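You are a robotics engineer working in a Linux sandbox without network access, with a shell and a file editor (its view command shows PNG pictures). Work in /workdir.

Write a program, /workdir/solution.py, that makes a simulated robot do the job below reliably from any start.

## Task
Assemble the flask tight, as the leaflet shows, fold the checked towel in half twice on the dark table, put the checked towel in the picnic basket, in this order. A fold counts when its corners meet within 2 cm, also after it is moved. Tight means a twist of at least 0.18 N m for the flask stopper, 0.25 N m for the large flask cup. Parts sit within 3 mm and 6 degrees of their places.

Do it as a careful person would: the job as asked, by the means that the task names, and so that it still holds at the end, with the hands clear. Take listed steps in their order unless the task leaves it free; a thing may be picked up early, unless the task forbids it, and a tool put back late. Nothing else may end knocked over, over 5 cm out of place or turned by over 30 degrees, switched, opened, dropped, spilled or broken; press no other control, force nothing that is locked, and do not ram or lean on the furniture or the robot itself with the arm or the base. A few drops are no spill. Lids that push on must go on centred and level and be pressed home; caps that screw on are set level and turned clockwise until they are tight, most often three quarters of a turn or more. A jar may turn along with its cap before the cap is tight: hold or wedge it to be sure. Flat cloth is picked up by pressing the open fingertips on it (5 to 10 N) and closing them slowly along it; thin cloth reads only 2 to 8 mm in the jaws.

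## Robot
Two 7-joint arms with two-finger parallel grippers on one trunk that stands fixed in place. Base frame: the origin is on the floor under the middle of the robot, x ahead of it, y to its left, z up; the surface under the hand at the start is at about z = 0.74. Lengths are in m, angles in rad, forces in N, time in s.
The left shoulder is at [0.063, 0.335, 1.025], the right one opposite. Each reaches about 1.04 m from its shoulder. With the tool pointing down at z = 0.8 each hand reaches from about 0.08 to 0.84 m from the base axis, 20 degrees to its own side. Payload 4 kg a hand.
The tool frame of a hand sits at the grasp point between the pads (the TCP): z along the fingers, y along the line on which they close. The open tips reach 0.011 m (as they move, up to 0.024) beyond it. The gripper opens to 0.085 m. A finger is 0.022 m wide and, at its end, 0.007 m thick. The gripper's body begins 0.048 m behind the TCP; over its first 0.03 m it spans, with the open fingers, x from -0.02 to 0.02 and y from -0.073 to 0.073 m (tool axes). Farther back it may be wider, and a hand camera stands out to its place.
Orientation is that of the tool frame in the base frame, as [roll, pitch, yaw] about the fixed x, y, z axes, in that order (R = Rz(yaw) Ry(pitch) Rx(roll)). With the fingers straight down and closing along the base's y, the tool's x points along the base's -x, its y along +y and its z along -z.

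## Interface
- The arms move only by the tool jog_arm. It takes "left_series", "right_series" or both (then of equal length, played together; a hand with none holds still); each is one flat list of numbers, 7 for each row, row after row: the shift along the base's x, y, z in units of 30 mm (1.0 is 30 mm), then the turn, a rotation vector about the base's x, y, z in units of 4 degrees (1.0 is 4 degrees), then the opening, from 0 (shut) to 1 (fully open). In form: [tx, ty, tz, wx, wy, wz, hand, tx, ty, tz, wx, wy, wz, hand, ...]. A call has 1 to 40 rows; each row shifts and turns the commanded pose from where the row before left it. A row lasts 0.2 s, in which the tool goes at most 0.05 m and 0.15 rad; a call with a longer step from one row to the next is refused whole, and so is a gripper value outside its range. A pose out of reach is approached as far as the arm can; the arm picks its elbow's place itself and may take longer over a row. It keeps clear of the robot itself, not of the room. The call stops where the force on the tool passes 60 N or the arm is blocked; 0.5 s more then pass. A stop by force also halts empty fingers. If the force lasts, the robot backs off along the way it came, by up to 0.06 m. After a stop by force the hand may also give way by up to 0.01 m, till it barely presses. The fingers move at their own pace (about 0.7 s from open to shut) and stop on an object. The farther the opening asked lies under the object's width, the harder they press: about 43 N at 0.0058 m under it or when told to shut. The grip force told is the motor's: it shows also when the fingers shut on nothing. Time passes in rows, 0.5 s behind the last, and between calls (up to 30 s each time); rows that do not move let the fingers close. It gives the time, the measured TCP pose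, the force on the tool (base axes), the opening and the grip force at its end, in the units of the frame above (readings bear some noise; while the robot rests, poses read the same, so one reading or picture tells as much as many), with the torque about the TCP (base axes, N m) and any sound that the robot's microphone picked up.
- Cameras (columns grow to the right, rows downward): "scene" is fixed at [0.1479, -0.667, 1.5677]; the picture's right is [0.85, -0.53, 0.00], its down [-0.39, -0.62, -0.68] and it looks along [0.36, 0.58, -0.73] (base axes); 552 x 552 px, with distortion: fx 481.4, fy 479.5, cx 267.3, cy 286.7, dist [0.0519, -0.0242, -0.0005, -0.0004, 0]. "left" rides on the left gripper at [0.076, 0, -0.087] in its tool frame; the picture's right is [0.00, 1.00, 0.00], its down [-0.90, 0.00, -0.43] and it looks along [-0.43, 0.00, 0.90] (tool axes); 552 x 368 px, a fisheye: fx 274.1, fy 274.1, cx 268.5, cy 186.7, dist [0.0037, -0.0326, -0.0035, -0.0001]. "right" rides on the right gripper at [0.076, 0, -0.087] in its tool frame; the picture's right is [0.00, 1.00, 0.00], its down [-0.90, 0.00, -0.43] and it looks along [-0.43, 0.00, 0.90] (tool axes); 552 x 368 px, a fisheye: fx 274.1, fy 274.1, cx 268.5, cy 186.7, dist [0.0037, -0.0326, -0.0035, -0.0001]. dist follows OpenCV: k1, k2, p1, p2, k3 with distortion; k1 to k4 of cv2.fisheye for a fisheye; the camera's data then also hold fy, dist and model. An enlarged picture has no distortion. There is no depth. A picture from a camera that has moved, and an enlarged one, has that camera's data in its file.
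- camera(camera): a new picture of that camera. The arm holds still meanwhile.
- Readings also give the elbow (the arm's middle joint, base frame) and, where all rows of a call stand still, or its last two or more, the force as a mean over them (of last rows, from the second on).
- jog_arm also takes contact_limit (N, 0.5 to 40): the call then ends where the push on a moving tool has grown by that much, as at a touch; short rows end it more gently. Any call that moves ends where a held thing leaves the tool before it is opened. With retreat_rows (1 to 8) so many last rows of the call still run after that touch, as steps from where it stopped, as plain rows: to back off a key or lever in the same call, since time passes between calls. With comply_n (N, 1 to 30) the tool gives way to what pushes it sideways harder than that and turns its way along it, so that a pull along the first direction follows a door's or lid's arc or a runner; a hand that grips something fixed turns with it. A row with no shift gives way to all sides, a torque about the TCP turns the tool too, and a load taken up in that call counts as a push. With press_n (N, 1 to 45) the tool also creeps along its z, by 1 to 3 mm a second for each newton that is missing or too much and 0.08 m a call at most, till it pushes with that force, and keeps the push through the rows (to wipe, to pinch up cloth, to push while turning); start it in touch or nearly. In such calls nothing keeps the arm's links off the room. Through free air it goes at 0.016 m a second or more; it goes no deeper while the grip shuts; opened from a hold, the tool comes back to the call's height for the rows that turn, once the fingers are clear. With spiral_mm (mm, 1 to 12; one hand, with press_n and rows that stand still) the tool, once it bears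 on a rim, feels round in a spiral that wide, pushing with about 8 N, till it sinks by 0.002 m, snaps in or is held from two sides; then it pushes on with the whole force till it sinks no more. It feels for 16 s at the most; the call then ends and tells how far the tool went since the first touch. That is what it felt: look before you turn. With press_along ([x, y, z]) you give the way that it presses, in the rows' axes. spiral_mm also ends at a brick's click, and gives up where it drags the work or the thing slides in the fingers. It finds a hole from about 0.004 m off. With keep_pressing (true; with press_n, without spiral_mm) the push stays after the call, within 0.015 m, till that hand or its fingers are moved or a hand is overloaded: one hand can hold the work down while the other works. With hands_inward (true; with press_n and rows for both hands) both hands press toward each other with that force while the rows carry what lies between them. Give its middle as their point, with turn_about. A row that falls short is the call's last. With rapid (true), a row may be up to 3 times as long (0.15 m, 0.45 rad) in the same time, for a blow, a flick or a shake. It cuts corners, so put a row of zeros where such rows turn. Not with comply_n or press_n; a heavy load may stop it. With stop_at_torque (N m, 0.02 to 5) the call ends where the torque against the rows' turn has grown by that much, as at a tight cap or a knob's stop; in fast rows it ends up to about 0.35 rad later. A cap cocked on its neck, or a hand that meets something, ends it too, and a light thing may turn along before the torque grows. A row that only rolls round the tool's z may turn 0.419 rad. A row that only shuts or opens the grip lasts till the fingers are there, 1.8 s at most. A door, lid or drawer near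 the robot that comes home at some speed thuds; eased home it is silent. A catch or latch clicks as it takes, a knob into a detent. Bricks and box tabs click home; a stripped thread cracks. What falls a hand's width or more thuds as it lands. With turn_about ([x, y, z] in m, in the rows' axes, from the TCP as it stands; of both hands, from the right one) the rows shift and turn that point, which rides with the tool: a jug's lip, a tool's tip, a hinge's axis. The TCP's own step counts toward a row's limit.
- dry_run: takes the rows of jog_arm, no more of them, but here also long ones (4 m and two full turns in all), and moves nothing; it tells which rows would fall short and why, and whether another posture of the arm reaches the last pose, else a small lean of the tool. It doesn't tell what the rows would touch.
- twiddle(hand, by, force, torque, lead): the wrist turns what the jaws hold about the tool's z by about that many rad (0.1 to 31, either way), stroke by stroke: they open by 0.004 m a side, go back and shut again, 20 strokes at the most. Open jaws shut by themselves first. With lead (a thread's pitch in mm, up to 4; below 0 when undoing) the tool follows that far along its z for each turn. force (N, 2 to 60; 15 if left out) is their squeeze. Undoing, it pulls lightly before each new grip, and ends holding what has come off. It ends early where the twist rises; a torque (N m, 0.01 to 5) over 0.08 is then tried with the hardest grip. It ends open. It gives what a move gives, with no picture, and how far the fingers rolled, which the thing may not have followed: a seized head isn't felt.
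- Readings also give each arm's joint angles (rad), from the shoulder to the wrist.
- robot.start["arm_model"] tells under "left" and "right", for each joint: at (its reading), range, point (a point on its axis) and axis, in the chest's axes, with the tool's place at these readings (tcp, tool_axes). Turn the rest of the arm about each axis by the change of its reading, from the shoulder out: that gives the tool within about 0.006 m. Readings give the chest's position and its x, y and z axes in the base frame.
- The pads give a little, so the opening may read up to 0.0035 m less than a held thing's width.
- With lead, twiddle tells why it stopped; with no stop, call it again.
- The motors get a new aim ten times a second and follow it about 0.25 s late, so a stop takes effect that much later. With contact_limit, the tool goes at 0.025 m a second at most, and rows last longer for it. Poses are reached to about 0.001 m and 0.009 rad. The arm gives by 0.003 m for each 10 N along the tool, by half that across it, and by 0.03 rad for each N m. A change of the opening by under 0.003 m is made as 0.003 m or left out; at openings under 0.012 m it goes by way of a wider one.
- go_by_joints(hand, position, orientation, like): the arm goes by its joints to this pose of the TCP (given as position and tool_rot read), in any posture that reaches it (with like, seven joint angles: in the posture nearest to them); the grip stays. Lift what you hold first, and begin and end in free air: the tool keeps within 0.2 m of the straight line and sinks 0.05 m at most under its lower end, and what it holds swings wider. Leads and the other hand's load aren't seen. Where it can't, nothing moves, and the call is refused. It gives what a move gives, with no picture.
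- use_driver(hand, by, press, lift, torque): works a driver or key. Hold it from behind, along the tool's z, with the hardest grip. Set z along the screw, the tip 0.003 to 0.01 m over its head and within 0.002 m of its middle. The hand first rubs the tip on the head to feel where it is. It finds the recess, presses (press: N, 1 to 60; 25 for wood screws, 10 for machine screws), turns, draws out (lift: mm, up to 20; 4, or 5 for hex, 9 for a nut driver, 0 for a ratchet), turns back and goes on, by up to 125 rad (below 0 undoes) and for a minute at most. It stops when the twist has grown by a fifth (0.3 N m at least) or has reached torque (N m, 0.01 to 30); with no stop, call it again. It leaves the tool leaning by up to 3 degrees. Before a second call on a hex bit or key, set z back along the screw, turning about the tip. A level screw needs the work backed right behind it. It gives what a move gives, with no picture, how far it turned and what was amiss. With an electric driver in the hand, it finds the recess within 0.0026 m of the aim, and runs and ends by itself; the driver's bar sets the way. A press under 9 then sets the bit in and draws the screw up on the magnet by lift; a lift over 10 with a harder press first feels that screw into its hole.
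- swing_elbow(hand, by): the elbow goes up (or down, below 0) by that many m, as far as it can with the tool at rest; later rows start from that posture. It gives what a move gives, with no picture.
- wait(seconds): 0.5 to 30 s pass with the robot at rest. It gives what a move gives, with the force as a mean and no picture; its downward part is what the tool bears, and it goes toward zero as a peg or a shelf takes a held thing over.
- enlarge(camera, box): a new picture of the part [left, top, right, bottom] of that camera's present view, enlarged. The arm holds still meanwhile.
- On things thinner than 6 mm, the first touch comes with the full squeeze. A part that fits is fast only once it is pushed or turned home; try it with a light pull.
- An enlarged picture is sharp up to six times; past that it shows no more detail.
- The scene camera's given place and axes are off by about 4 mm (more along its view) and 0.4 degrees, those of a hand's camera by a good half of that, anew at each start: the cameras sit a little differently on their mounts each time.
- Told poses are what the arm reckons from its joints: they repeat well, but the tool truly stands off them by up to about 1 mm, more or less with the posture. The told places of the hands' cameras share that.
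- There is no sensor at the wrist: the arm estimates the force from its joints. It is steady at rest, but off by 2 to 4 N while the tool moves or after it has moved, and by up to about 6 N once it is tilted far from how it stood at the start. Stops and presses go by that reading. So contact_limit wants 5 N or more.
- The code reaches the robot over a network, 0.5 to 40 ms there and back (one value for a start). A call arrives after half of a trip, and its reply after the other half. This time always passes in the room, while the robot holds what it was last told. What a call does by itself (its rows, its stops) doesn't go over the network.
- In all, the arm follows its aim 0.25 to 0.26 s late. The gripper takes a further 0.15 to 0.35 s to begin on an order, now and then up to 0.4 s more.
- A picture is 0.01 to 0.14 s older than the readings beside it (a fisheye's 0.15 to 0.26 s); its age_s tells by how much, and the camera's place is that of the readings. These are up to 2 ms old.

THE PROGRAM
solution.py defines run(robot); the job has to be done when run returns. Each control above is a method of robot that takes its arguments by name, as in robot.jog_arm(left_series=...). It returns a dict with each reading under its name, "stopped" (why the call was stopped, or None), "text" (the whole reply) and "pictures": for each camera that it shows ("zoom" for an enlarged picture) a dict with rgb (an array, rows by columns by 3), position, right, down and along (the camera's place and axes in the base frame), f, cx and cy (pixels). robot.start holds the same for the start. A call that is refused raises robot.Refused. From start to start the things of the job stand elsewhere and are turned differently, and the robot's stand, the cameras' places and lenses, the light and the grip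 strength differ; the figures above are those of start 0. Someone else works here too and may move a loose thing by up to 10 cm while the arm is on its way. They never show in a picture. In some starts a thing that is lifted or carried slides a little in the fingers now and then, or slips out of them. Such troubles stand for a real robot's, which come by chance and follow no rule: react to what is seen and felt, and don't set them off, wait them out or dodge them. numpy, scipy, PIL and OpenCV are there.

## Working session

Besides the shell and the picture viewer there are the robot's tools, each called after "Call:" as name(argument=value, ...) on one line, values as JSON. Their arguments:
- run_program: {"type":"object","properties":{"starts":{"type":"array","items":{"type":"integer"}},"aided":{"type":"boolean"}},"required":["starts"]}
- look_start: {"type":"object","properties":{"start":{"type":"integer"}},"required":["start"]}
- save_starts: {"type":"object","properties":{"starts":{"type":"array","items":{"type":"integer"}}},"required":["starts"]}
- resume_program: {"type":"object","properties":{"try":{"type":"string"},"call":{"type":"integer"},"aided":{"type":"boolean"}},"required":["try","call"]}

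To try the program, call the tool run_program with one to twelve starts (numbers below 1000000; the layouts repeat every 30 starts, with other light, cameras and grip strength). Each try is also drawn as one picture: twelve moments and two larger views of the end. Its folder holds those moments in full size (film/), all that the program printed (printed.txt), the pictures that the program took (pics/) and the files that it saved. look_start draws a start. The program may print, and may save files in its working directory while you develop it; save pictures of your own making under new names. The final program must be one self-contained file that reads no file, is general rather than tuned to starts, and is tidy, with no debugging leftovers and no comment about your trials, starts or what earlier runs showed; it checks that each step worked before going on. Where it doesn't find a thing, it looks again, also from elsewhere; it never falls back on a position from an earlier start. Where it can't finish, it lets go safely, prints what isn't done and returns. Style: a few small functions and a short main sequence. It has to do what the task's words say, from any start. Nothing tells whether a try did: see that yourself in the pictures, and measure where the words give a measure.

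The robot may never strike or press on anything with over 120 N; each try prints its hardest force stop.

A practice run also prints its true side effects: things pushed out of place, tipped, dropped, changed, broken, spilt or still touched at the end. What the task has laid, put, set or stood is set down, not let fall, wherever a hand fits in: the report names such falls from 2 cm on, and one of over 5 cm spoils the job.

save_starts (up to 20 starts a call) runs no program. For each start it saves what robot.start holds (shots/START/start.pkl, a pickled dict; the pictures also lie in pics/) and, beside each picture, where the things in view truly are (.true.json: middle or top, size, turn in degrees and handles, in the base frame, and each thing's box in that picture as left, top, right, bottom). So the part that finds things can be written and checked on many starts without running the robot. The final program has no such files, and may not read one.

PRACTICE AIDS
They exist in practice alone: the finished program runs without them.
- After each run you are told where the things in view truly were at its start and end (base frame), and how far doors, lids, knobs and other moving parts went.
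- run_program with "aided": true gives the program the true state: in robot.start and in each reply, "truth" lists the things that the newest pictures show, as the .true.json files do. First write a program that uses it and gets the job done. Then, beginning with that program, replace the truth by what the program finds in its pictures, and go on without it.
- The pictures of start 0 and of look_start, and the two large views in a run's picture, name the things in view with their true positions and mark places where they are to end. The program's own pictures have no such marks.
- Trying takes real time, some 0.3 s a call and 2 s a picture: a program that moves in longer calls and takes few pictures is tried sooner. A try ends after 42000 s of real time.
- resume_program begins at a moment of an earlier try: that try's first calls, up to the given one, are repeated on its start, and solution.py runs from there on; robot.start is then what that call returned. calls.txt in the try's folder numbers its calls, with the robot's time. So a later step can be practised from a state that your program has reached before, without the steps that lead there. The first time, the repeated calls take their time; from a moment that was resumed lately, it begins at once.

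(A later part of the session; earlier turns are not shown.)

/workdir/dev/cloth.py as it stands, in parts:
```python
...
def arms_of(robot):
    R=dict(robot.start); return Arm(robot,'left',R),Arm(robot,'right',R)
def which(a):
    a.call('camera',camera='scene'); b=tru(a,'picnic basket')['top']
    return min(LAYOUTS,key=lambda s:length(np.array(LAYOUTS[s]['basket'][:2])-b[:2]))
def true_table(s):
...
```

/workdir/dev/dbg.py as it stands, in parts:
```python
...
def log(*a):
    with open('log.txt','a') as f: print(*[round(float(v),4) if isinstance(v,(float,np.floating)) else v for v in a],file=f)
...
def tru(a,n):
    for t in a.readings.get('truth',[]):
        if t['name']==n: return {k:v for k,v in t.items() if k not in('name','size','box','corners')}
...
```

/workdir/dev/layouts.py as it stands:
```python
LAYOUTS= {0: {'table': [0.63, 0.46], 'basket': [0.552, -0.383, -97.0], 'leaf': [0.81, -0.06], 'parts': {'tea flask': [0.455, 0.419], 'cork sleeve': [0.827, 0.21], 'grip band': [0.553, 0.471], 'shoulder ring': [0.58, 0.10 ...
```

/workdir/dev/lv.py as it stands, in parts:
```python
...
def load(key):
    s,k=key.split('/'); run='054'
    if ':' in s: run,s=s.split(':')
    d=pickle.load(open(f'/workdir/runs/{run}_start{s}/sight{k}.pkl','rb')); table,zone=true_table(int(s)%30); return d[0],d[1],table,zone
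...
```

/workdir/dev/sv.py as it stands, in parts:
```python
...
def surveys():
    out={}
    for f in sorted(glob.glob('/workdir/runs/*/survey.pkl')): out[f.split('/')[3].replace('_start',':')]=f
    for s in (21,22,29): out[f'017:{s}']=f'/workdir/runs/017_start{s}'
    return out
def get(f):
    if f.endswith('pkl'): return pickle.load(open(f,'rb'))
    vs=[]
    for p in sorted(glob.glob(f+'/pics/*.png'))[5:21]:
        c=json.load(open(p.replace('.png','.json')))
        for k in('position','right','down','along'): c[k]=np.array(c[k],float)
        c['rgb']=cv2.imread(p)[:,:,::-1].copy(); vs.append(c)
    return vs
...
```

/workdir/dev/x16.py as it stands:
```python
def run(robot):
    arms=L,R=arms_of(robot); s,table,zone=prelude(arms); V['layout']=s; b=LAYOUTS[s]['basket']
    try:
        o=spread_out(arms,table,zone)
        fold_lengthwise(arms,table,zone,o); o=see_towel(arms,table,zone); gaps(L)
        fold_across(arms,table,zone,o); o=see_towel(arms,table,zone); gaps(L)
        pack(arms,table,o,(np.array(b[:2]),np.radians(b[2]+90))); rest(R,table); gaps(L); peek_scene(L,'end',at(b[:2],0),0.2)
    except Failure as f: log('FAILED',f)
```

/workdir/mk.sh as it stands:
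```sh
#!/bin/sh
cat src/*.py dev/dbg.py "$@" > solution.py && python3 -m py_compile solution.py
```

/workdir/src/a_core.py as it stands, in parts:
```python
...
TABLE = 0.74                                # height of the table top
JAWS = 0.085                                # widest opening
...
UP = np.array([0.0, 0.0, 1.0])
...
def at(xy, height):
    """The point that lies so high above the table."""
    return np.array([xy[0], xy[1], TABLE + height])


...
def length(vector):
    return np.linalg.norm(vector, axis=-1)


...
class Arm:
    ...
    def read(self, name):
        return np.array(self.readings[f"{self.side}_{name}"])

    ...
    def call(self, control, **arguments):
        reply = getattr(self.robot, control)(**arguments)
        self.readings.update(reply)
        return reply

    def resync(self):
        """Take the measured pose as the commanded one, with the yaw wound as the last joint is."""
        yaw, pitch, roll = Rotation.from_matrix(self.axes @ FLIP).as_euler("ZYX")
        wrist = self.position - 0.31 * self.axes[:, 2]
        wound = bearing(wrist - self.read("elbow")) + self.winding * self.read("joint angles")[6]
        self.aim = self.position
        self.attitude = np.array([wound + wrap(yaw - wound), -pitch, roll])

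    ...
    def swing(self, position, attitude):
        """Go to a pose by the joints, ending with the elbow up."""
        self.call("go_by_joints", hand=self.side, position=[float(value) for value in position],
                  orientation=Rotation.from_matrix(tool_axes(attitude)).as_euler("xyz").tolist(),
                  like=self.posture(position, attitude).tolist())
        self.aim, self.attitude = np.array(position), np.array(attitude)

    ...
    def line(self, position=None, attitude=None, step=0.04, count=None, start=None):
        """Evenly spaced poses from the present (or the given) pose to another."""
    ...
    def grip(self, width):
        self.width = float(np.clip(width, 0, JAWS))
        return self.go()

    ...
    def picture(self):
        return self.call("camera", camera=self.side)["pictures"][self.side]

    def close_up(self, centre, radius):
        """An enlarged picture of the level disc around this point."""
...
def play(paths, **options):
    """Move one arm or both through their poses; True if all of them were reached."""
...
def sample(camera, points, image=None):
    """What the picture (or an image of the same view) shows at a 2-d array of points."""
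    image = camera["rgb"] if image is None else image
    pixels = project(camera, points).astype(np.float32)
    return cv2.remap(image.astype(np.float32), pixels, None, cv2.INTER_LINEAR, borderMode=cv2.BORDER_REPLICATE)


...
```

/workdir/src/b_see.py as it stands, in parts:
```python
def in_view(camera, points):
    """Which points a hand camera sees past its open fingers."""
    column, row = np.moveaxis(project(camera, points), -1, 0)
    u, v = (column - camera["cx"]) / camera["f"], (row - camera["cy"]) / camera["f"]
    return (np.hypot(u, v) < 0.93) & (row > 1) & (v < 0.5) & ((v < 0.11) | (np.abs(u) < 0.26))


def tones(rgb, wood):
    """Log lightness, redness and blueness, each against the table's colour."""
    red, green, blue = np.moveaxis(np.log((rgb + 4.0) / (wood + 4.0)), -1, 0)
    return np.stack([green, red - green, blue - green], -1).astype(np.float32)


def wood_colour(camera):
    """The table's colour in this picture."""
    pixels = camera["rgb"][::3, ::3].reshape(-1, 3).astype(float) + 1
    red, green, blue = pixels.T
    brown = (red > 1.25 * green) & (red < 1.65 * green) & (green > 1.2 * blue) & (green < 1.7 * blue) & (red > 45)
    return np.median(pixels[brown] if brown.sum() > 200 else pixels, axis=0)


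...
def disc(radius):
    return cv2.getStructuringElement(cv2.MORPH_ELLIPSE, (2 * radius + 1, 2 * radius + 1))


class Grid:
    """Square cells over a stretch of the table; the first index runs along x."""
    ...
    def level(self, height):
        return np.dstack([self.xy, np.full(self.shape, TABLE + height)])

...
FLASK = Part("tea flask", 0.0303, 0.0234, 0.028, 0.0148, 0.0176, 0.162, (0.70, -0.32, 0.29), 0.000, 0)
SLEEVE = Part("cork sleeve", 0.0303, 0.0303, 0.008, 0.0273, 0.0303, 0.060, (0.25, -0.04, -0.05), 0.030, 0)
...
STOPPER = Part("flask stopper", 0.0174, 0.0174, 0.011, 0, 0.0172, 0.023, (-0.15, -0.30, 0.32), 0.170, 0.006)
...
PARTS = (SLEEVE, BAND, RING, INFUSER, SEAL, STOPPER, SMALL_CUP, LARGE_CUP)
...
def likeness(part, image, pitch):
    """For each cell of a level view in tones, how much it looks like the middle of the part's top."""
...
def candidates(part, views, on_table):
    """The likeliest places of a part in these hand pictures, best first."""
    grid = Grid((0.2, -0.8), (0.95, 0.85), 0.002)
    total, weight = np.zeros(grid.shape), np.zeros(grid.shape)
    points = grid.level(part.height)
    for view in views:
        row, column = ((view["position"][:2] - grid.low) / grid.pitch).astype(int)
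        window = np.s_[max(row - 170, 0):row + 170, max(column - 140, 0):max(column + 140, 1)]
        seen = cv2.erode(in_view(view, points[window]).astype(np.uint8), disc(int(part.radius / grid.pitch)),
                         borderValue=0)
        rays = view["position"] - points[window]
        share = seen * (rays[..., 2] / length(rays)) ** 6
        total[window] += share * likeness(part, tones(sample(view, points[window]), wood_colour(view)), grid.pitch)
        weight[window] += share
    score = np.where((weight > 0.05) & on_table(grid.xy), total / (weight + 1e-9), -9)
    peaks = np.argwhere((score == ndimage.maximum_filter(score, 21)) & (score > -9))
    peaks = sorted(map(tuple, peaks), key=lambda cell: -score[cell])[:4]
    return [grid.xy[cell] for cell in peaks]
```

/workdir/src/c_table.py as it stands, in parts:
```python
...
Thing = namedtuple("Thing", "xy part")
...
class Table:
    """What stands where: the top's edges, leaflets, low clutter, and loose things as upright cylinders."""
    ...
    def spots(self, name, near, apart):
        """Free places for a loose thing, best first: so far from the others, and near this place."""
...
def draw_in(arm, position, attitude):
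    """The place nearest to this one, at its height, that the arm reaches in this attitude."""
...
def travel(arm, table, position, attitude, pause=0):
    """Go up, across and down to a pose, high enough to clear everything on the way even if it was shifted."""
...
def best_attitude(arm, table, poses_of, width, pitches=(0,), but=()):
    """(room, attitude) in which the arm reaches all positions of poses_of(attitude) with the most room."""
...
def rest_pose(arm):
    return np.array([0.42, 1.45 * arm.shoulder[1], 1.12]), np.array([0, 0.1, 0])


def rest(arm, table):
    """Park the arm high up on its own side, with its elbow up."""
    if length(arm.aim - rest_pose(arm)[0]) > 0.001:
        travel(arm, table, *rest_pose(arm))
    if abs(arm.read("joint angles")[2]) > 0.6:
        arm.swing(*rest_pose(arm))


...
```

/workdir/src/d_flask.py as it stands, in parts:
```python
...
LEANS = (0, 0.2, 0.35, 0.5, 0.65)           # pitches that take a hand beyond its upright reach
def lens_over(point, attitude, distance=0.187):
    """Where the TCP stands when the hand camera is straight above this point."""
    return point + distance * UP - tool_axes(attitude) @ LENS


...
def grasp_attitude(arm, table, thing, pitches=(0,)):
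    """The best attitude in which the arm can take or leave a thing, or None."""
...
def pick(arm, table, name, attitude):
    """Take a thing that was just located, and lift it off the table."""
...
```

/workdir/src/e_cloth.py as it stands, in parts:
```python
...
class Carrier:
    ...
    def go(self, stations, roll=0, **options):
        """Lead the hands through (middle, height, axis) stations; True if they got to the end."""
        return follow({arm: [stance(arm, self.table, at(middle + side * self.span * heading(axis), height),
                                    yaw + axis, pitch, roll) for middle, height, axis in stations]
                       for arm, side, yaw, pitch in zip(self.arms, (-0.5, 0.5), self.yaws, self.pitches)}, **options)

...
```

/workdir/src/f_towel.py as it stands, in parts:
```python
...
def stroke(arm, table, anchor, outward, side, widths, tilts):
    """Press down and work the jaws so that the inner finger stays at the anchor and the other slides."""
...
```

```bash
cd /workdir; for s in 2 22 29 21 9; do echo == $s; grep -E "picked|in hand|MISHAP|over seat|FAILED" runs/017_start$s/log.txt | awk '{ if ($1=="picked") printf "\n%s %s: ",$2,$3; else if ($1=="in") {sub(/in hand /,""); gsub(/ +/," "); printf "%s ", $0} else printf "<%s> ", $0 }' | cut -c1-220; echo; done
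```

```text
== 2

tea flask: 
cork sleeve: [ 0.0005 -0.0006 0. ] 1.7605 0.0603 [ 0.0008 -0.0007 0. ] 1.6192 0.0603 <over seat -0.0012> 
grip band: [ 0.0011 -0.0007 -0. ] 1.7099 0.0609 [ 0.0013 -0.0007 -0. ] 1.4916 0.0609 <over seat -0.0001> 
shoulder ring: [-0.0013 -0.0004 0. ] 1.5384 0.0567 [-0.002 -0.0007 -0. ] 1.1366 0.0567 <over seat -0.0022> 
leaf infuser: [ 0.0001 -0.0004 0. ] 3.8966 0.0348 [ 0. -0.0004 0. ] 2.9755 0.0348 <over seat -0.0016> 
stopper seal: [ 0.0005 -0.0007 -0. ] 1.5233 0.0345 [ 0.0007 -0.0006 -0. ] 1.6219 0.0345 <over seat 0.0012> 
flask stopper: [-0.0001 -0.0002 0. ] 0.7036 0.0345 [-0.0005 -0.0009 0. ] 0.5929 0.0345 <over seat -0.0019> 
small flask: [ 0.0021 -0.0005 -0. ] 0.3918 0.0435 [ 0.0022 -0.0006 -0. ] 1.0636 0.0435 <over seat -0.0004> 
large flask: [ 0.0009 -0.0006 -0. ] 0.371 0.0537 [ 0.0013 -0.0007 -0. ] 0.6071 0.0537 <over seat -0.0024> 

== 22

tea flask: 
cork sleeve: [0.0007 0.0001 0. ] 1.2082 0.0608 [ 0.0007 0.0002 -0. ] 1.7016 0.0604 <over seat -0.001> 
grip band: 
grip band: [ 0.0009 -0. 0. ] 1.9585 0.0612 [ 0.0009 0.0001 -0. ] 1.5989 0.0612 <over seat 0.0004> 
shoulder ring: [ 0.0004 -0.0001 0. ] 1.4169 0.0566 <MISHAP the left arm was stopped on its way> 
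shoulder ring: [-0. -0.0001 -0. ] 1.4137 0.0559 [-0.0004 -0.0002 -0. ] 1.038 0.0559 <over seat -0.0004> 
leaf infuser: [-0.0003 -0.0001 -0. ] 2.3346 0.035 [-0.0003 -0.0002 -0. ] 3.1292 0.035 <over seat -0.0004> 
stopper seal: [ 0.0008 -0.0004 0. ] 1.2386 0.0346 [ 0.0009 -0.0002 0. ] 1.3569 0.0346 <over seat 0.0018> 
flask stopper: [-0. -0.0004 0. ] 0.5588 0.0346 [-0.0002 -0.0004 0. ] 0.4876 0.0346 <over seat -0.0002> 
small flask: 
small flask: [ 0.0007 -0.0002 -0. ] 0.4163 0.0437 [ 0.0009 -0. -0. ] 0.9285 0.0437 <over seat -0.0002> 
large flask: [-0.0012 0.0001 -0. ] 0.2754 0.0532 [ 0.0078 -0.0004 -0. ] 0.1635 0.0532 <MISHAP the large flask cup slid in the fingers> 
large flask: [ 0.0003 -0.0006 0. ] 0.4785 0.0532 [-0.0001 0.0001 -0. ] 0.3152 0.0532 <over seat -0.0009> 

== 29

tea flask: 
cork sleeve: [-0. 0.0007 0. ] 1.4491 0.0605 [ 0.0001 0.0005 -0. ] 1.6173 0.0605 <over seat -0.0008> 
grip band: 
grip band: <MISHAP the fingers missed the grip band> <MISHAP the grip band got out of reach> 
grip band: 
grip band: [ 0.0018 0.0004 -0. ] 1.4763 0.06 [0.0022 0.0008 0. ] 1.0778 0.06 <over seat 0.0003> 
shoulder ring: [ 0.0012 0.0005 -0. ] 1.4166 0.056 [ 0.0016 0.0005 -0. ] 0.7369 0.056 <over seat 0.0002> 
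leaf infuser: [-0.0019 0.0008 -0. ] 2.7936 0.0345 <MISHAP the left arm was stopped on its way> 
leaf infuser: <MISHAP the fingers missed the leaf infuser> 
leaf infuser: <MISHAP the fingers missed the leaf infuser> 
leaf infuser: <MISHAP the fingers missed the leaf infuser> 
leaf infuser: <MISHAP the fingers missed the leaf infuser> <FAILED mount kept going wrong> 

== 21

tea flask: 
cork sleeve: [-0.003 0.0017 -0. ] 0.9991 0.0608 [-0.0039 0.0012 0. ] 0.9896 0.0604 <over seat -0.0009> 
grip band: [-0.0033 0.0002 0. ] 0.9296 0.06 [-0.0041 0.0009 -0. ] 1.0537 0.06 <over seat 0.0001> 
shoulder ring: [-0.0037 0.0017 -0. ] 0.7251 0.0559 [-0.0069 0.0002 0. ] 0.837 0.0559 <MISHAP the shoulder ring slid in the fingers> 
shoulder ring: [-0.0021 0.0023 0. ] 0.684 0.0559 [-0.0055 0.0011 0. ] 0.8929 0.0559 <MISHAP the shoulder ring slid in the fingers> 
shoulder ring: [-0.0048 0.0006 -0. ] 0.6488 0.0559 [-0.0043 0.001 -0. ] 0.9205 0.0559 <over seat 0.0001> 
leaf infuser: [-0.004 0.0014 0. ] 2.3234 0.0346 [-0.0033 0.0018 0. ] 2.2875 0.0346 <over seat -0.0011> 
stopper seal: [-0.0032 0.0014 -0. ] 1.5061 0.035 [-0.0031 0.0016 0. ] 1.7992 0.035 <over seat 0.0002> 
flask stopper: <MISHAP the fingers missed the flask stopper> 
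flask stopper: <MISHAP the fingers missed the flask stopper> 
flask stopper: <MISHAP the fingers missed the flask stopper> 
flask stopper: <MISHAP the fingers missed the flask stopper> 
flask stopper: <MISHAP the fingers missed the flask stopper> <FAILED mount kept going wrong> 

== 9
<FAILED neither hand can take the tea flask> 
```

```bash
cd /workdir; grep -h "^measure" runs/01[2-7]_start*/log.txt | awk '{n=$2" "$3; for(i=1;i<=NF;i++) if($i=="c") c=$(i+1); else if($i=="u") u=$(i+1); printf "%s %s|%.2f/%.2f\n", n,$4=="cup"?$5:$4,c,u}' | sort | awk -F'|' '{a[$1]=a[$1]" "$2} END{for(k in a) print k":"a[k]}' | sort | cut -c1-330
```

```text
cork sleeve 0.06: 0.31/0.36 0.89/0.13 1.02/0.15 1.07/0.11
cork sleeve [-0.0006: 0.00/0.00
flask stopper 0.023: 0.17/0.30 0.18/0.37 0.45/0.44 0.45/0.47 0.54/0.44 0.66/0.47 0.67/0.48 1.04/0.20 1.29/0.11
flask stopper [-0.0013: 0.00/0.00
flask stopper [: 0.00/0.00
grip band 0.018: 0.02/0.80 0.43/0.50 1.12/0.39 1.19/0.24 1.19/0.24 1.19/0.32 1.21/0.32 1.24/0.32 1.33/0.34 1.37/0.42
grip band [-0.003: 0.00/0.00
large flask 0.062: 0.28/0.25 0.44/0.26 0.50/0.25
large flask [-0.0012: 0.00/0.00
leaf infuser 0.05: 0.02/0.63 0.06/0.73 0.30/0.38 0.31/0.33 0.31/0.35 0.32/0.34 1.15/0.22 1.20/0.21 1.34/0.16 1.35/0.15
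leaf infuser [-0.0014: 0.00/0.00
leaf infuser [0.0008: 0.00/0.00
shoulder ring 0.01: 0.48/0.37 0.52/0.30 0.55/0.29 1.05/0.37 1.08/0.31 1.08/0.36 1.13/0.48
shoulder ring [-0.0014: 0.00/0.00
small flask 0.048: 1.60/0.17 1.69/0.11 1.84/0.14
small flask [-0.0016: 0.00/0.00
stopper seal 0.012: 0.91/0.24 1.02/0.17 1.07/0.20
stopper seal [-0.0024: 0.00/0.00
stopper seal [0.0001: 0.00/0.00
tea flask 0.162: 0.88/0.19 0.95/0.15 0.98/0.14 1.04/0.08 1.20/0.21 1.39/0.18 1.40/0.19 1.40/0.19 1.45/0.15 1.46/0.15 1.50/0.18 1.58/0.17 1.59/0.13 1.64/0.23 1.78/0.11 1.79/0.13 1.79/0.14 1.81/0.10 1.83/0.12 1.86/0.09 1.88/0.09 1.88/0.09 1.88/0.10 1.90/0.08 1.90/0.10 1.90/0.15 1.91/0.10 1.91/0.13 1.92/0.10 1.92/0.13 1.92/0.14 1.9
tea flask 0.179: 1.43/0.15 1.79/0.15
tea flask 0.17: 0.99/0.15 1.22/0.12 1.40/0.12
tea flask 0.193: 2.29/0.19 2.41/0.19
tea flask 0.198: 1.48/0.17 1.65/0.18 1.72/0.14
tea flask 0.202: 0.77/0.25 0.84/0.23
tea flask [-0.0001: 0.00/0.00
tea flask [-0.0003: 0.00/0.00
tea flask [-0.0007: 0.00/0.00
tea flask [-0.0017: 0.00/0.00
tea flask [-0.0019: 0.00/0.00
tea flask [-0.0028: 0.00/0.00
tea flask [0.0005: 0.00/0.00
```

```bash
cd /workdir; for s in 2 22; do grep -A3 -E "twiddle|^sank|firm" runs/017_start$s/log.txt | cut -c1-250 | grep -v "^--" | grep -vE "measure|mounted|picked"; done; python3 - <<'E'
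import json,glob
f=sorted(glob.glob('/workdir/runs/017_start2/pics/*'))[-6:]; print(f)
E
```

```text
  twiddle l t 325.1 [0.5056 0.2811 0.945 ] [-2.4 -0.   0. ] F [0.8, 0.5, -0.7] T [0.0, 0.07, -0.08] op 0.0516 0.1
      > fingers rolled: 12.601
      > strokes: 6
      > stopped: the twist at the wrist rose to the torque asked for
sank 0.004 {'centre': [0.506, 0.281, 0.921], 'yaw': -141.0, 'tilt': 0, 'foot_top_z': [0.91, 0.933]}
  firm l t 333.0 [0.5054 0.2816 0.9453] [ 0.35  0.   -0.  ] F [-0.4, 0.8, -0.4] T [0.15, -0.08, -0.26] op 0.0348 27.9
  twiddle l t 463.6 [0.5094 0.2848 0.9422] [-2.47 -0.01 -0.  ] F [1.3, 1.5, -0.5] T [-0.23, 0.28, -0.04] op 0.0672 0.0
      > fingers rolled: 9.46
      > strokes: 5
      > stopped: the twist at the wrist rose to the torque asked for
sank 0.0029 {'centre': [0.51, 0.285, 0.911], 'yaw': 147.0, 'tilt': 0, 'foot_top_z': [0.88, 0.942]}
  firm l t 470.9 [0.5087 0.2852 0.9422] [ 0.39 -0.01  0.  ] F [2.1, 2.2, -1.0] T [-0.06, 0.24, -0.27] op 0.0537 27.9
  twiddle l t 356.9 [0.584  0.4149 0.9465] [-2.1  -0.01 -0.  ] F [1.3, -1.1, 0.9] T [0.26, 0.33, -0.16] op 0.0517 0.1
      > fingers rolled: 12.252
      > strokes: 6
      > stopped: the twist at the wrist rose to the torque asked for
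sank 0.0038 {'centre': [0.584, 0.416, 0.921], 'yaw': -12.0, 'tilt': 0, 'foot_top_z': [0.91, 0.933]}
  firm l t 363.7 [0.584  0.4153 0.9462] [ 0.65 -0.   -0.  ] F [1.7, -0.6, -1.4] T [0.25, 0.05, -0.18] op 0.035 38.1
  twiddle l t 552.4 [0.588  0.4194 0.9438] [-2.11  0.01  0.  ] F [0.4, -1.8, -0.7] T [0.45, 0.09, -0.28] op 0.0673 0.1
      > fingers rolled: 8.936
      > strokes: 5
      > stopped: the twist at the wrist rose to the torque asked for
sank 0.0031 {'centre': [0.588, 0.419, 0.911], 'yaw': 9.0, 'tilt': 0, 'foot_top_z': [0.88, 0.942]}
  firm l t 559.6 [0.5877 0.4185 0.9441] [0.66 0.02 0.  ] F [1.0, -0.4, 0.2] T [-0.1, 0.11, -0.26] op 0.054 37.3
['/workdir/runs/017_start2/pics/282_zoom.json', '/workdir/runs/017_start2/pics/282_zoom.png', '/workdir/runs/017_start2/pics/307_zoom.json', '/workdir/runs/017_start2/pics/307_zoom.png', '/workdir/runs/017_start2/pics/309_scene.json', '/workdir/runs/017_start2/pics/309_scene.png']
```

View /workdir/runs/017_start29/film.png

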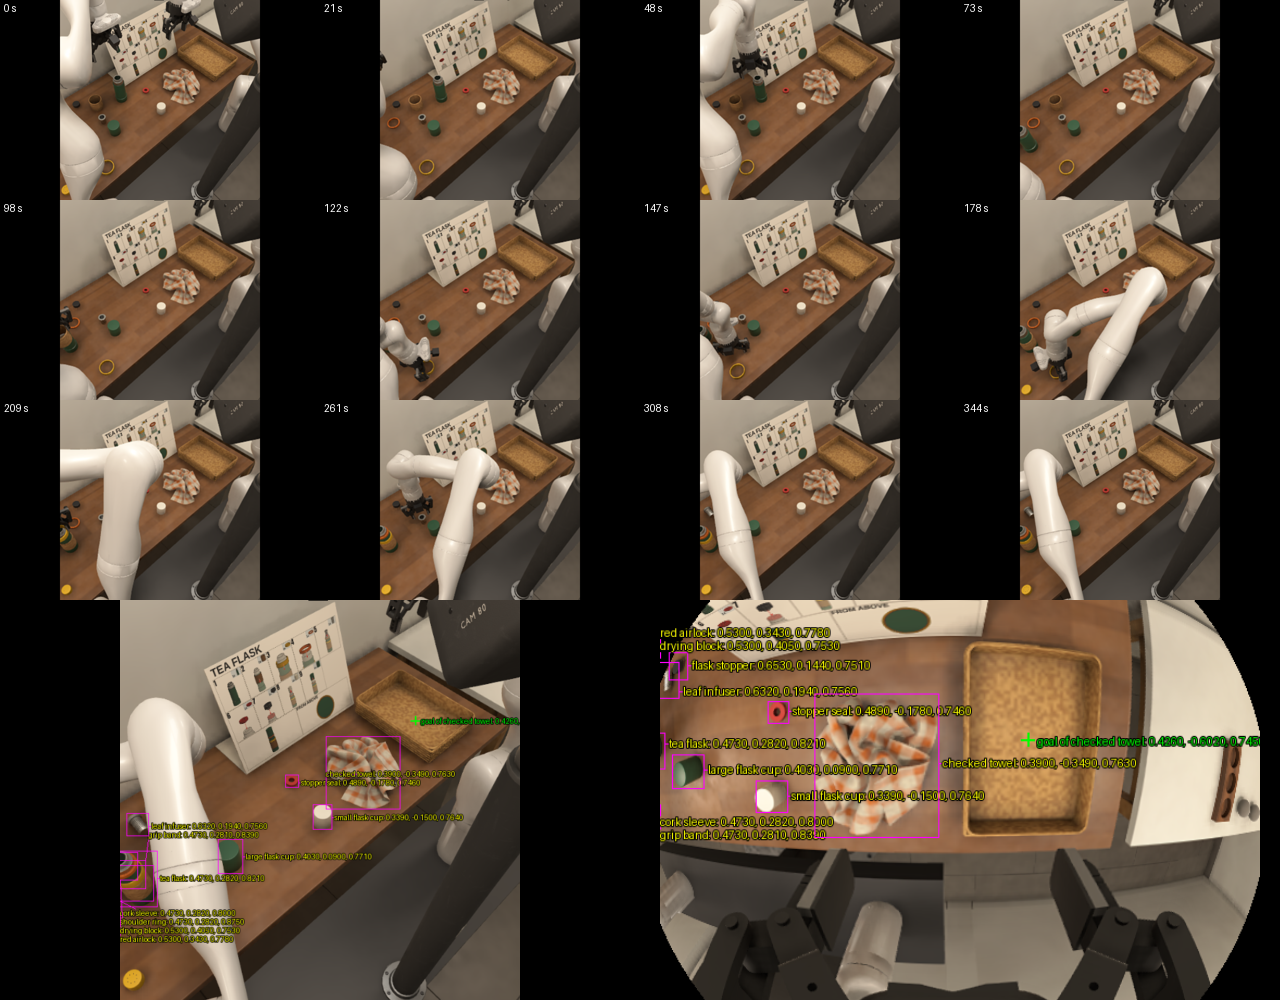

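```bash
cd /workdir; cat > dev/x18.py <<'E'
def run(robot):
    arms=L,R=arms_of(robot); s=which(L); Y=LAYOUTS[s]; table,zone=true_table(s); cx,cy=Y['table']; rng=np.random.default_rng(s)
    play({a:a.line([0.42,a.aim[1],1.15]) for a in arms})
    for a in arms: a.swing(*rest_pose(a))
    byname={p.name:p for p in (FLASK,*PARTS)}; state={}
    for n,xy in Y['parts'].items(): table.things[n]=Thing(np.array(xy),byname[n]); state[n]={'tilt':0,'centre':[*xy,0.75]}
    def update():
        for n,p in byname.items():
            t=tru(L,n)
            if t: table.things[n]=Thing(np.array(t['centre'][:2]),p); state[n]=t
    data=[]
    for p in [*PARTS]*3+[FLASK]:
        n=p.name; t=table.things[n]
        if abs(state[n]['tilt'])>5 or state[n]['centre'][2]<0.7: continue
        att=grasp_attitude(L,table,t)
        if att is None: continue
        try:
            travel(L,table,lens_over(at(t.xy,p.height),att),att,pause=2); L.picture(); update()
            if state[n]['tilt']>5: continue
            att=grasp_attitude(L,table,table.things[n])
            if att is None: continue
            pick(L,table,n,att)
        except Failure as f: log(n,f); L.load=None; L.grip(JAWS); continue
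        goal=table.spots(n,np.array([cx-0.03,cy-0.15]),0.12)[0]; h=0.09 if p is FLASK else 0.2
        up=L.line(L.aim+h*UP,step=0.045); over=L.line(at(goal,up[-1][0][2]-TABLE),step=0.04,start=up[-1]); poses=up+over; k=int(rng.integers(1,len(poses)))
        rows=L.rows(poses,[L.width]*k+[min(2*p.waist+0.008,JAWS)]*(len(poses)-k)); L.call('jog_arm',left_series=rows); L.resync(); L.load=None; L.width=JAWS; drop=L.position
        L.go(pause=10); att=np.array([0,0.1,0]); L.go(draw_in(L,lens_over(at(drop,0),att,0.44),att),att,pause=3); wide=L.picture(); update(); c=np.array(state[n]['centre'])
        log(n,'row',k,len(up),len(poses),'moved',round(length(c[:2]-drop[:2]),3),state[n])
        if c[2]<0.7: continue
        room,att=best_attitude(L,table,lambda pose:[lens_over(c,pose,0.21)],JAWS,LEANS)
        if room>0:
            travel(L,table,lens_over(c,att,0.21),att,pause=3); v=L.close_up(c,0.1 if p is FLASK else 0.055); update(); data.append((n,state[n],wide,v,dict(state))); pickle.dump(data,open('drops.pkl','wb'))
        if abs(L.read('joint angles')[2])>0.3: rest(L,table); L.swing(*rest_pose(L))
E
./mk.sh dev/layouts.py dev/cloth.py dev/x18.py
```

```text
(no output)
```

Call:
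run_program(starts=[32,33,38,16], aided=true)

```text
start 32: the program ran to its end; ended at 369 s after 221 calls; force stops 3, the hardest at 75 N; side effects: none; picture: runs/056_start32/film.png
truly, at the start (base frame, m): tea flask middle [0.514, 0.281, 0.821], turned 170.0 degrees; cork sleeve middle [0.651, 0.192, 0.77], turned -117.0 degrees; grip band middle [0.392, 0.292, 0.749], turned -10.0 degrees; shoulder ring middle [0.513, 0.378, 0.745], turned 99.0 degrees; leaf infuser middle [0.707, 0.432, 0.765], turned 135.0 degrees; stopper seal middle [0.559, 0.093, 0.746], turned -3.0 degrees; small flask cup middle [0.542, 0.171, 0.764], turned -117.0 degrees; flask stopper middle [0.611, 0.275, 0.751], turned -125.0 degrees; large flask cup middle [0.635, 0.383, 0.771], turned -4.0 degrees; checked towel middle [0.547, -0.132, 0.762], its own corners [[0.534, -0.098, 0.741], [0.655, -0.196, 0.772], [0.568, -0.145, 0.798], [0.458, -0.041, 0.741]], 23% lying open; dark table top [0.58, 0.41, 0.74], turned -90.0 degrees; picnic basket top [0.512, -0.433, 0.745], turned -93.0 degrees; flask leaflet middle [0.757, -0.14, 0.883], turned -89.0 degrees
truly, at the end (base frame, m):

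start 33: the program ran to its end; ended at 438 s after 280 calls; force stops 0; side effects: none; picture: runs/056_start33/film.png
truly, at the start (base frame, m): tea flask middle [0.535, 0.273, 0.821], turned 65.0 degrees; cork sleeve middle [0.649, 0.305, 0.77], turned -178.0 degrees; grip band middle [0.628, 0.193, 0.749], turned 81.0 degrees; shoulder ring middle [0.503, 0.511, 0.745], turned -120.0 degrees; leaf infuser middle [0.59, 0.445, 0.765], turned 166.0 degrees; stopper seal middle [0.469, 0.398, 0.746], turned 34.0 degrees; small flask cup middle [0.37, 0.303, 0.764], turned 58.0 degrees; flask stopper middle [0.521, 0.116, 0.751], turned 111.0 degrees; large flask cup middle [0.665, 0.379, 0.771], turned -89.0 degrees; checked towel middle [0.439, -0.036, 0.764], its own corners [[0.468, 0.02, 0.741], [0.533, -0.089, 0.752], [0.464, -0.063, 0.797], [0.417, 0.072, 0.741]], 24% lying open; dark table top [0.53, 0.46, 0.74], turned -90.0 degrees; picnic basket top [0.468, -0.342, 0.745], turned -86.0 degrees; flask leaflet middle [0.714, -0.074, 0.883], turned -90.0 degrees; picnic basket middle [0.468, -0.342, 0.767], turned -86.0 degrees; red airlock middle [0.58, 0.593, 0.778], turned -90.0 degrees
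truly, at the end (base frame, m):

start 38: the program ran to its end; ended at 338 s after 212 calls; force stops 0; side effects: none; picture: runs/056_start38/film.png
truly, at the start (base frame, m): tea flask middle [0.517, 0.285, 0.821], turned -152.0 degrees; cork sleeve middle [0.658, 0.515, 0.77], turned 53.0 degrees; grip band middle [0.492, 0.154, 0.749], turned 80.0 degrees; shoulder ring middle [0.517, 0.507, 0.745], turned 157.0 degrees; leaf infuser middle [0.593, 0.41, 0.765], turned -35.0 degrees; stopper seal middle [0.434, 0.341, 0.746], turned 5.0 degrees; small flask cup middle [0.602, 0.123, 0.764], turned 174.0 degrees; flask stopper middle [0.602, 0.279, 0.751], turned -54.0 degrees; large flask cup middle [0.421, 0.45, 0.771], turned -73.0 degrees; checked towel middle [0.537, -0.03, 0.764], its own corners [[0.537, 0.011, 0.741], [0.627, -0.073, 0.774], [0.541, -0.035, 0.796], [0.461, 0.062, 0.741]], 22% lying open; dark table top [0.58, 0.51, 0.74], turned -90.0 degrees; picnic basket top [0.501, -0.314, 0.745], turned -87.0 degrees; flask leaflet middle [0.755, -0.058, 0.883], turned -90.0 degrees; picnic basket middle [0.501, -0.314, 0.767], turned -87.0 degrees
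truly, at the end (base frame, m): tea flask middle [0.536, 0.344, 0.769], turned -51.0 degrees; cork sleeve middle [0.731, 0.239, 0.77], turned -19.0 degrees; grip band middle [0.404, 0.254, 0.771], turned 130.0 degrees; shoulder ring middle [0.767, 0.411, 0.745], turned 136.0 degrees; leaf infuser middle [0.783, 0.293, 0.756], turned 50.0 degrees; stopper seal middle [0.399, 0.395, 0.746], turned -82.0 degrees; small flask cup middle [0.477, 0.165, 0.762], turned 118.0 degrees; flask stopper middle [0.431, 0.392, 0.758], turned -25.0 degrees; large flask cup middle [0.805, 0.452, 0.771], turned -107.0 degrees; checked towel middle [0.537, -0.03, 0.764], its own corners [[0.537, 0.011, 0.741], [0.627, -0.073, 0.774], [0.541, -0.035, 0.796], [0.461, 0.062, 0.741]], 22% lying open; dark table top [0.58, 0.51, 0.74], turned -90.0 degrees; picnic basket top [0.501, -0.314, 0.745], turned -87.0 degrees; red airlock middle [0.63, 0.643, 0.778], turned -90.0 degrees; yellow vented lid middle [0.415, 0.69, 0.75], turned -90.0 degrees; airlock bell middle [0.51, 0.7, 0.755], turned -90.0 degrees; picnic basket middle [0.501, -0.314, 0.767], turned -87.0 degrees

start 16: the program ran to its end; ended at 283 s after 169 calls; force stops 1, the hardest at 86 N; side effects: none; picture: runs/056_start16/film.png
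truly, at the start (base frame, m): tea flask middle [0.568, 0.369, 0.821], turned -153.0 degrees; cork sleeve middle [0.55, 0.044, 0.77], turned 85.0 degrees; grip band middle [0.439, 0.459, 0.749], turned -89.0 degrees; shoulder ring middle [0.398, 0.36, 0.745], turned -64.0 degrees; leaf infuser middle [0.496, 0.267, 0.765], turned -171.0 degrees; stopper seal middle [0.671, 0.3, 0.746], turned 101.0 degrees; small flask cup middle [0.46, 0.058, 0.764], turned 155.0 degrees; flask stopper middle [0.37, 0.17, 0.751], turned 26.0 degrees; large flask cup middle [0.468, 0.173, 0.771], turned 143.0 degrees; checked towel middle [0.447, -0.24, 0.762], its own corners [[0.447, -0.212, 0.741], [0.523, -0.366, 0.741], [0.454, -0.258, 0.809], [0.38, -0.13, 0.741]], 27% lying open; dark table top [0.53, 0.36, 0.74], turned -90.0 degrees; picnic basket top [0.44, -0.484, 0.745], turned -92.0 degrees; flask leaflet middle [0.714, -0.165, 0.883], turned -90.0 degrees; picnic basket middle [0.44, -0.484, 0.767], turned -92.0 degrees
truly, at the end (base frame, m): tea flask middle [0.41, 0.157, 0.769], turned 135.0 degrees; cork sleeve middle [0.615, 0.141, 0.771], turned 70.0 degrees; grip band middle [0.439, 0.459, 0.749], turned -89.0 degrees; shoulder ring middle [0.395, 0.315, 0.745], turned 50.0 degrees; leaf infuser middle [0.552, 0.313, 0.755], turned 1.0 degrees; stopper seal middle [0.583, 0.216, 0.746], turned -136.0 degrees; small flask cup middle [0.306, -0.139, 0.762], turned 158.0 degrees; flask stopper middle [0.32, 0.275, 0.758], turned -171.0 degrees; large flask cup middle [0.504, 0.06, 0.767], turned -83.0 degrees; checked towel middle [0.447, -0.24, 0.761], its own corners [[0.447, -0.212, 0.741], [0.523, -0.366, 0.741], [0.454, -0.258, 0.809], [0.379, -0.129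, 0.741]], 27% lying open; dark table top [0.53, 0.36, 0.74], turned -90.0 degrees; picnic basket top [0.44, -0.484, 0.745], turned -92.0 degrees; picnic basket middle [0.44, -0.484, 0.767], turned -92.0 degrees; yellow vented lid middle [0.365, 0.54, 0.75], turned -90.0 degrees; red airlock middle [0.58, 0.493, 0.778], turned -90.0 degrees; airlock bell middle [0.46, 0.55, 0.755], turned -90.0 degrees
```

```bash
cd /workdir; cat runs/056_start*/log.txt | grep -E " row [0-9]+ [0-9]+ [0-9]+ moved|!!" | sed -E "s/\{'centre': \[[0-9.-]+, [0-9.-]+, /z /; s/'yaw.*'tilt'://; s/'foot_top_z'://" | sort | cut -c1-130 | awk '{k=$1" "$2; $1="";$2=""; sub(/cup/,""); a[k]=a[k]" |"$0} END{for(k in a) print k,a[k]}' | sed -E 's/ +row//g; s/moved//g; s/ z [0-9.]+\],//g; s/, +\[[^]]*\]\}//g' | cut -c1-400
python3 - <<'E'
import pickle,glob,cv2,numpy as np
D=[d for f in sorted(glob.glob('/workdir/runs/056_start*/drops.pkl')) for d in pickle.load(open(f,'rb'))]
D=[d for d in D if d[1]['tilt']>5]; D.sort(key=lambda d:d[0]); ims=[]
for n,t,w,v,_ in D:
    im=cv2.resize(v['rgb'][...,::-1],(200,200)); cv2.putText(im,'%s %d'%(n[-10:],t['tilt']),(2,12),0,0.45,(0,255,0),1); ims.append(im)
ims+=[ims[0]*0]*(-len(ims)%6); cv2.imwrite('/tmp/m.png',np.vstack([np.hstack(ims[i:i+6]) for i in range(0,len(ims),6)]))
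E
```

```text
stopper seal  | 1 5 6  0.014 0 | 1 5 6  0.014 0 | 1 5 9  0.093 180 | 2 5 6  0.014 0 | 3 5 9  0.24 172 | 8 5 9  0.046 180
flask stopper  | 2 5 7  0.188 35 | 3 5 7  0.073 90 | 5 5 11  0.059 180 | 8 5 10  0.162 0
shoulder ring  | 2 5 15  0.362 0 | 3 5 11  0.235 0 | 3 5 15  0.362 0 | 4 5 10  0.18 0 | 4 5 7  0.067 0 | 8 5 10  0.184 0
large flask  | 1 5 6  0.148 90 | 3 5 7  0.058 0 | 4 5 7  0.069 0 | 7 5 11  0.225 0
!! 63.9  |  ['stopped in 15 (left hand): the force on the tool passed its limit at 74 N (the readings are from after the stop);
!! 229.2  |  ['stopped in 1 (left hand): the held thing left the tool; the commanded pose is now the measured one']
!! 235.4  |  ['stopped in 15 (left hand): the force on the tool passed its limit at 74 N (the readings are from after the stop)
cork sleeve  | 1 5 8  0.082 0 | 5 5 6  0.013 0 | 5 5 9  0.051 0 | 5 5 9  0.139 90 | 7 5 10  0.12 180 | 9 5 12  0.077 0
!! 312.9  |  ['stopped in 24 (left hand): the force on the tool passed its limit at 75 N (the readings are from after the stop)
small flask  | 4 5 11  0.234 0 | 4 5 6  0.268 90 | 5 5 6  0.017 0 | 5 5 6  0.263 0 | 7 5 12  0.264 0
grip band  | 1 5 7  0.063 0 | 2 5 8  0.088 0 | 4 5 11  0.211 0 | 4 5 13  0.292 90
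!! 87.0  |  ['stopped in 14 (left hand): the force on the tool passed its limit at 86 N (the readings are from after the stop);
tea flask  | 2 2 4  0.048 0 | 3 2 4  0.048 0 | 4 2 7  0.069 92 | 5 2 6  0.09 92
leaf infuser  | 2 5 15  0.329 84 | 4 5 14  0.348 0 | 5 5 7  0.107 84 | 6 5 9  0.0 0
!! 230.7  |  ['stopped in 5 (left hand): the held thing left the tool; the commanded pose is now the measured one']
```

View /tmp/m.png

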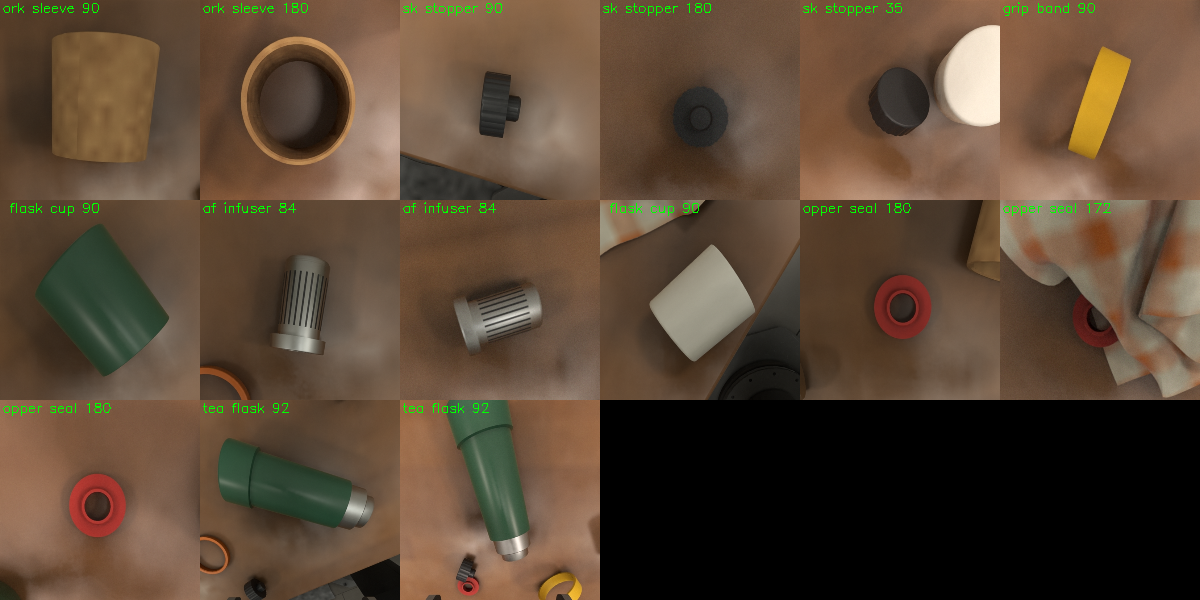

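```bash
cd /workdir
cat > dev/cand.py <<'E'
import sys
keys=sys.argv[1:]; sys.argv=sys.argv[:1]
exec(open('/workdir/dev/sv.py').read().split("if __name__")[0])
for key,f in list(surveys().items()):
    if keys and key not in keys: continue
    views=get(f); s=int(key.split(':')[1])%30; Y=LAYOUTS[s]; t=Table(views); o=[]
    for p in (FLASK,*PARTS):
        out=[]; log=lambda *a:out.extend(a); c=candidates(p,views,t.holds); sc=np.array(out[1]); e=np.array([length(x-Y['parts'][p.name]) for x in c]); ok=e<0.015
        o.append('%s %5.2f/%5.2f%s'%(p.name.split()[-1][:3],sc[ok].max() if ok.any() else -9,sc[~ok].max(),' ' if ok[0] else '!'))
    print(key,*o)
E
python3 - <<'E'
s=open('/workdir/src/b_see.py').read()
s=s.replace("    return [grid.xy[cell] for cell in peaks]","    log('scores', [score[cell] for cell in peaks]) if 'out' in globals() else None\n    return [grid.xy[cell] for cell in peaks]")
open('/workdir/src/b_see.py','w').write(s)
E
./mk.sh dev/layouts.py dev/cloth.py dev/x16.py; (python3 dev/cand.py 055:30 055:31 055:32 055:33 055:34 055:35 > /tmp/o1 &  python3 dev/cand.py 055:36 055:37 055:38 055:39 017:21 017:22 017:29 > /tmp/o2; wait); cat /tmp/o1 /tmp/o2
```

```text
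055:30 fla  0.28/-0.09  sle  0.29/-0.12  ban  0.06/-0.96  rin  0.03/-0.42  inf  0.32/ 0.02  sea  0.25/-0.20  sto -0.01/ 0.15! cup  0.11/-0.15  cup -0.23/-0.79 
055:31 fla  0.18/-0.22  sle -9.00/ 0.05! ban  0.15/-0.71  rin  0.02/-0.38  inf  0.29/-0.10  sea  0.12/-0.28  sto -0.02/-0.15  cup  0.37/-0.26  cup -0.08/-0.71 
055:32 fla  0.19/-0.14  sle  0.31/-0.14  ban -0.07/-0.98  rin -0.12/-0.44  inf  0.24/-0.13  sea  0.09/-0.24  sto  0.04/ 0.03  cup  0.30/-0.19  cup  0.22/-0.86 
055:33 fla  0.14/-0.14  sle  0.39/-0.09  ban  0.10/-0.94  rin  0.01/-0.33  inf  0.36/-0.08  sea  0.20/-0.10  sto  0.00/ 0.03! cup  0.35/-0.20  cup  0.29/-0.70 
055:34 fla  0.30/-0.13  sle  0.14/-0.12  ban -0.16/-0.96  rin -0.14/-0.49  inf  0.25/-0.09  sea  0.24/-0.21  sto  0.01/-0.02  cup  0.34/-0.17  cup -0.00/-0.78 
055:35 fla  0.26/-0.09  sle -9.00/-0.14! ban  0.08/-0.95  rin  0.06/-0.34  inf  0.38/-0.08  sea  0.30/-0.16  sto -0.00/ 0.10! cup  0.39/-0.02  cup  0.34/-0.76 
055:36 fla  0.18/-0.16  sle  0.19/-0.14  ban -0.05/-0.91  rin  0.11/-0.42  inf  0.37/-0.07  sea  0.25/-0.15  sto -0.01/ 0.03! cup  0.42/-0.09  cup  0.29/-0.76 
055:37 fla  0.12/-0.08  sle  0.41/-0.09  ban -0.19/-1.01  rin  0.09/-0.42  inf  0.38/-0.10  sea  0.38/-0.18  sto  0.02/ 0.21! cup  0.39/-0.27  cup  0.19/-0.82 
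055:38 fla -0.03/-0.07  sle  0.39/-0.12  ban -0.21/-0.97  rin -0.18/-0.36  inf  0.44/-0.03  sea  0.12/-0.17  sto  0.06/ 0.12! cup  0.39/-0.01  cup -0.08/-0.80 
055:39 fla -9.00/-0.11! sle  0.40/-0.13  ban -0.17/-0.95  rin -0.13/-0.46  inf  0.33/-0.07  sea  0.21/-0.18  sto -0.03/ 0.04! cup  0.48/-0.26  cup  0.06/-0.47 
017:21 fla  0.11/-0.15  sle  0.11/-0.10  ban -0.23/-0.81  rin -0.05/-0.40  inf  0.40/-0.13  sea  0.02/-0.28  sto -0.05/-0.01! cup  0.35/-0.25  cup -0.27/-0.63 
017:22 fla  0.26/ 0.04  sle  0.43/ 0.04  ban  0.23/-0.79  rin  0.10/-0.48  inf  0.41/ 0.01  sea  0.29/-0.64  sto  0.04/-0.12  cup  0.49/-0.10  cup  0.33/-0.73 
017:29 fla  0.19/-0.24  sle  0.40/ 0.02  ban -0.08/-0.74  rin  0.02/-0.35  inf  0.47/-0.02  sea  0.18/-0.21  sto  0.05/-0.03  cup  0.42/-0.23  cup -0.01/-0.77 
```

```bash
cd /workdir; cat > /tmp/c3.py <<'E'
import sys; sys.argv=sys.argv[:1]
exec(open('/workdir/dev/sv.py').read().split("if __name__")[0])
rows=[]
for key,p in (('055:31',SLEEVE),('055:35',SLEEVE),('055:33',SLEEVE),('055:39',FLASK),('055:38',FLASK),('055:37',STOPPER),('055:37',None)):
    views=get(surveys()[key]); s=int(key.split(':')[1])%30; Y=LAYOUTS[s]
    xy=np.array(Y['parts'][p.name]) if p else candidates(STOPPER,views,Table(views).holds)[0]; p=p or STOPPER
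    g=Grid(xy-0.05,xy+0.05,0.002); P=g.level(p.height); ims=[]
    for v in views:
        seen=cv2.erode(in_view(v,P).astype(np.uint8),disc(int(p.radius/0.002)),borderValue=1)[25,25]; r=v['position']-P[25,25]; sh=seen*(r[2]/length(r))**6
        if seen:
            im=sample(v,P); L=likeness(p,tones(im,wood_colour(v)),0.002)[21:30,21:30].max(); im=cv2.resize(im[::-1,::-1,::-1].astype(np.uint8),(130,130)); cv2.putText(im,'%.2f %.2f'%(sh,L),(2,12),0,0.45,(0,255,0),1); ims.append((sh,im))
    ims=[i for _,i in sorted(ims,key=lambda t:-t[0])][:7]; rows.append(np.hstack(ims+[ims[0]*0]*(7-len(ims))))
cv2.imwrite('/tmp/m.png',np.vstack(rows))
E
python3 /tmp/c3.py
```

```text
Traceback (most recent call last):
  File "/tmp/c3.py", line 12, in <module>
    ims=[i for _,i in sorted(ims,key=lambda t:-t[0])][:7]; rows.append(np.hstack(ims+[ims[0]*0]*(7-len(ims))))
                                                                                      ~~~^^^
IndexError: list index out of range
```

View /tmp/m.png

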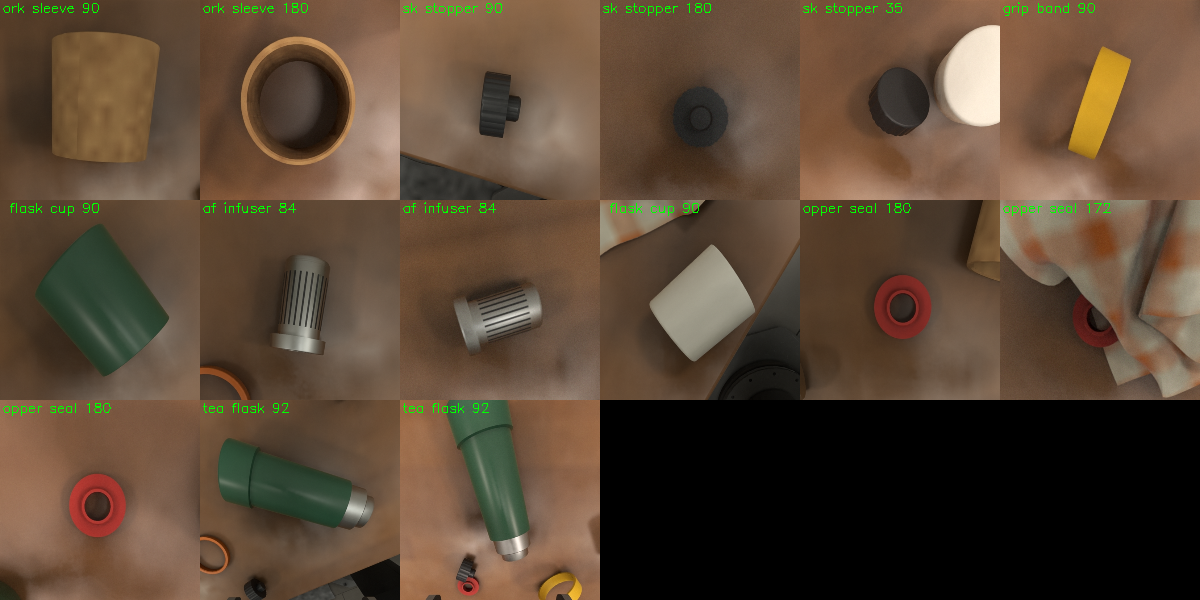

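```bash
cd /workdir; sed -i 's/ims+\[ims\[0\]\*0\]\*(7-len(ims))/ims+[np.zeros((130,130,3),np.uint8)]*(7-len(ims))/' /tmp/c3.py; python3 /tmp/c3.py && echo ok
```

```text
ok
```

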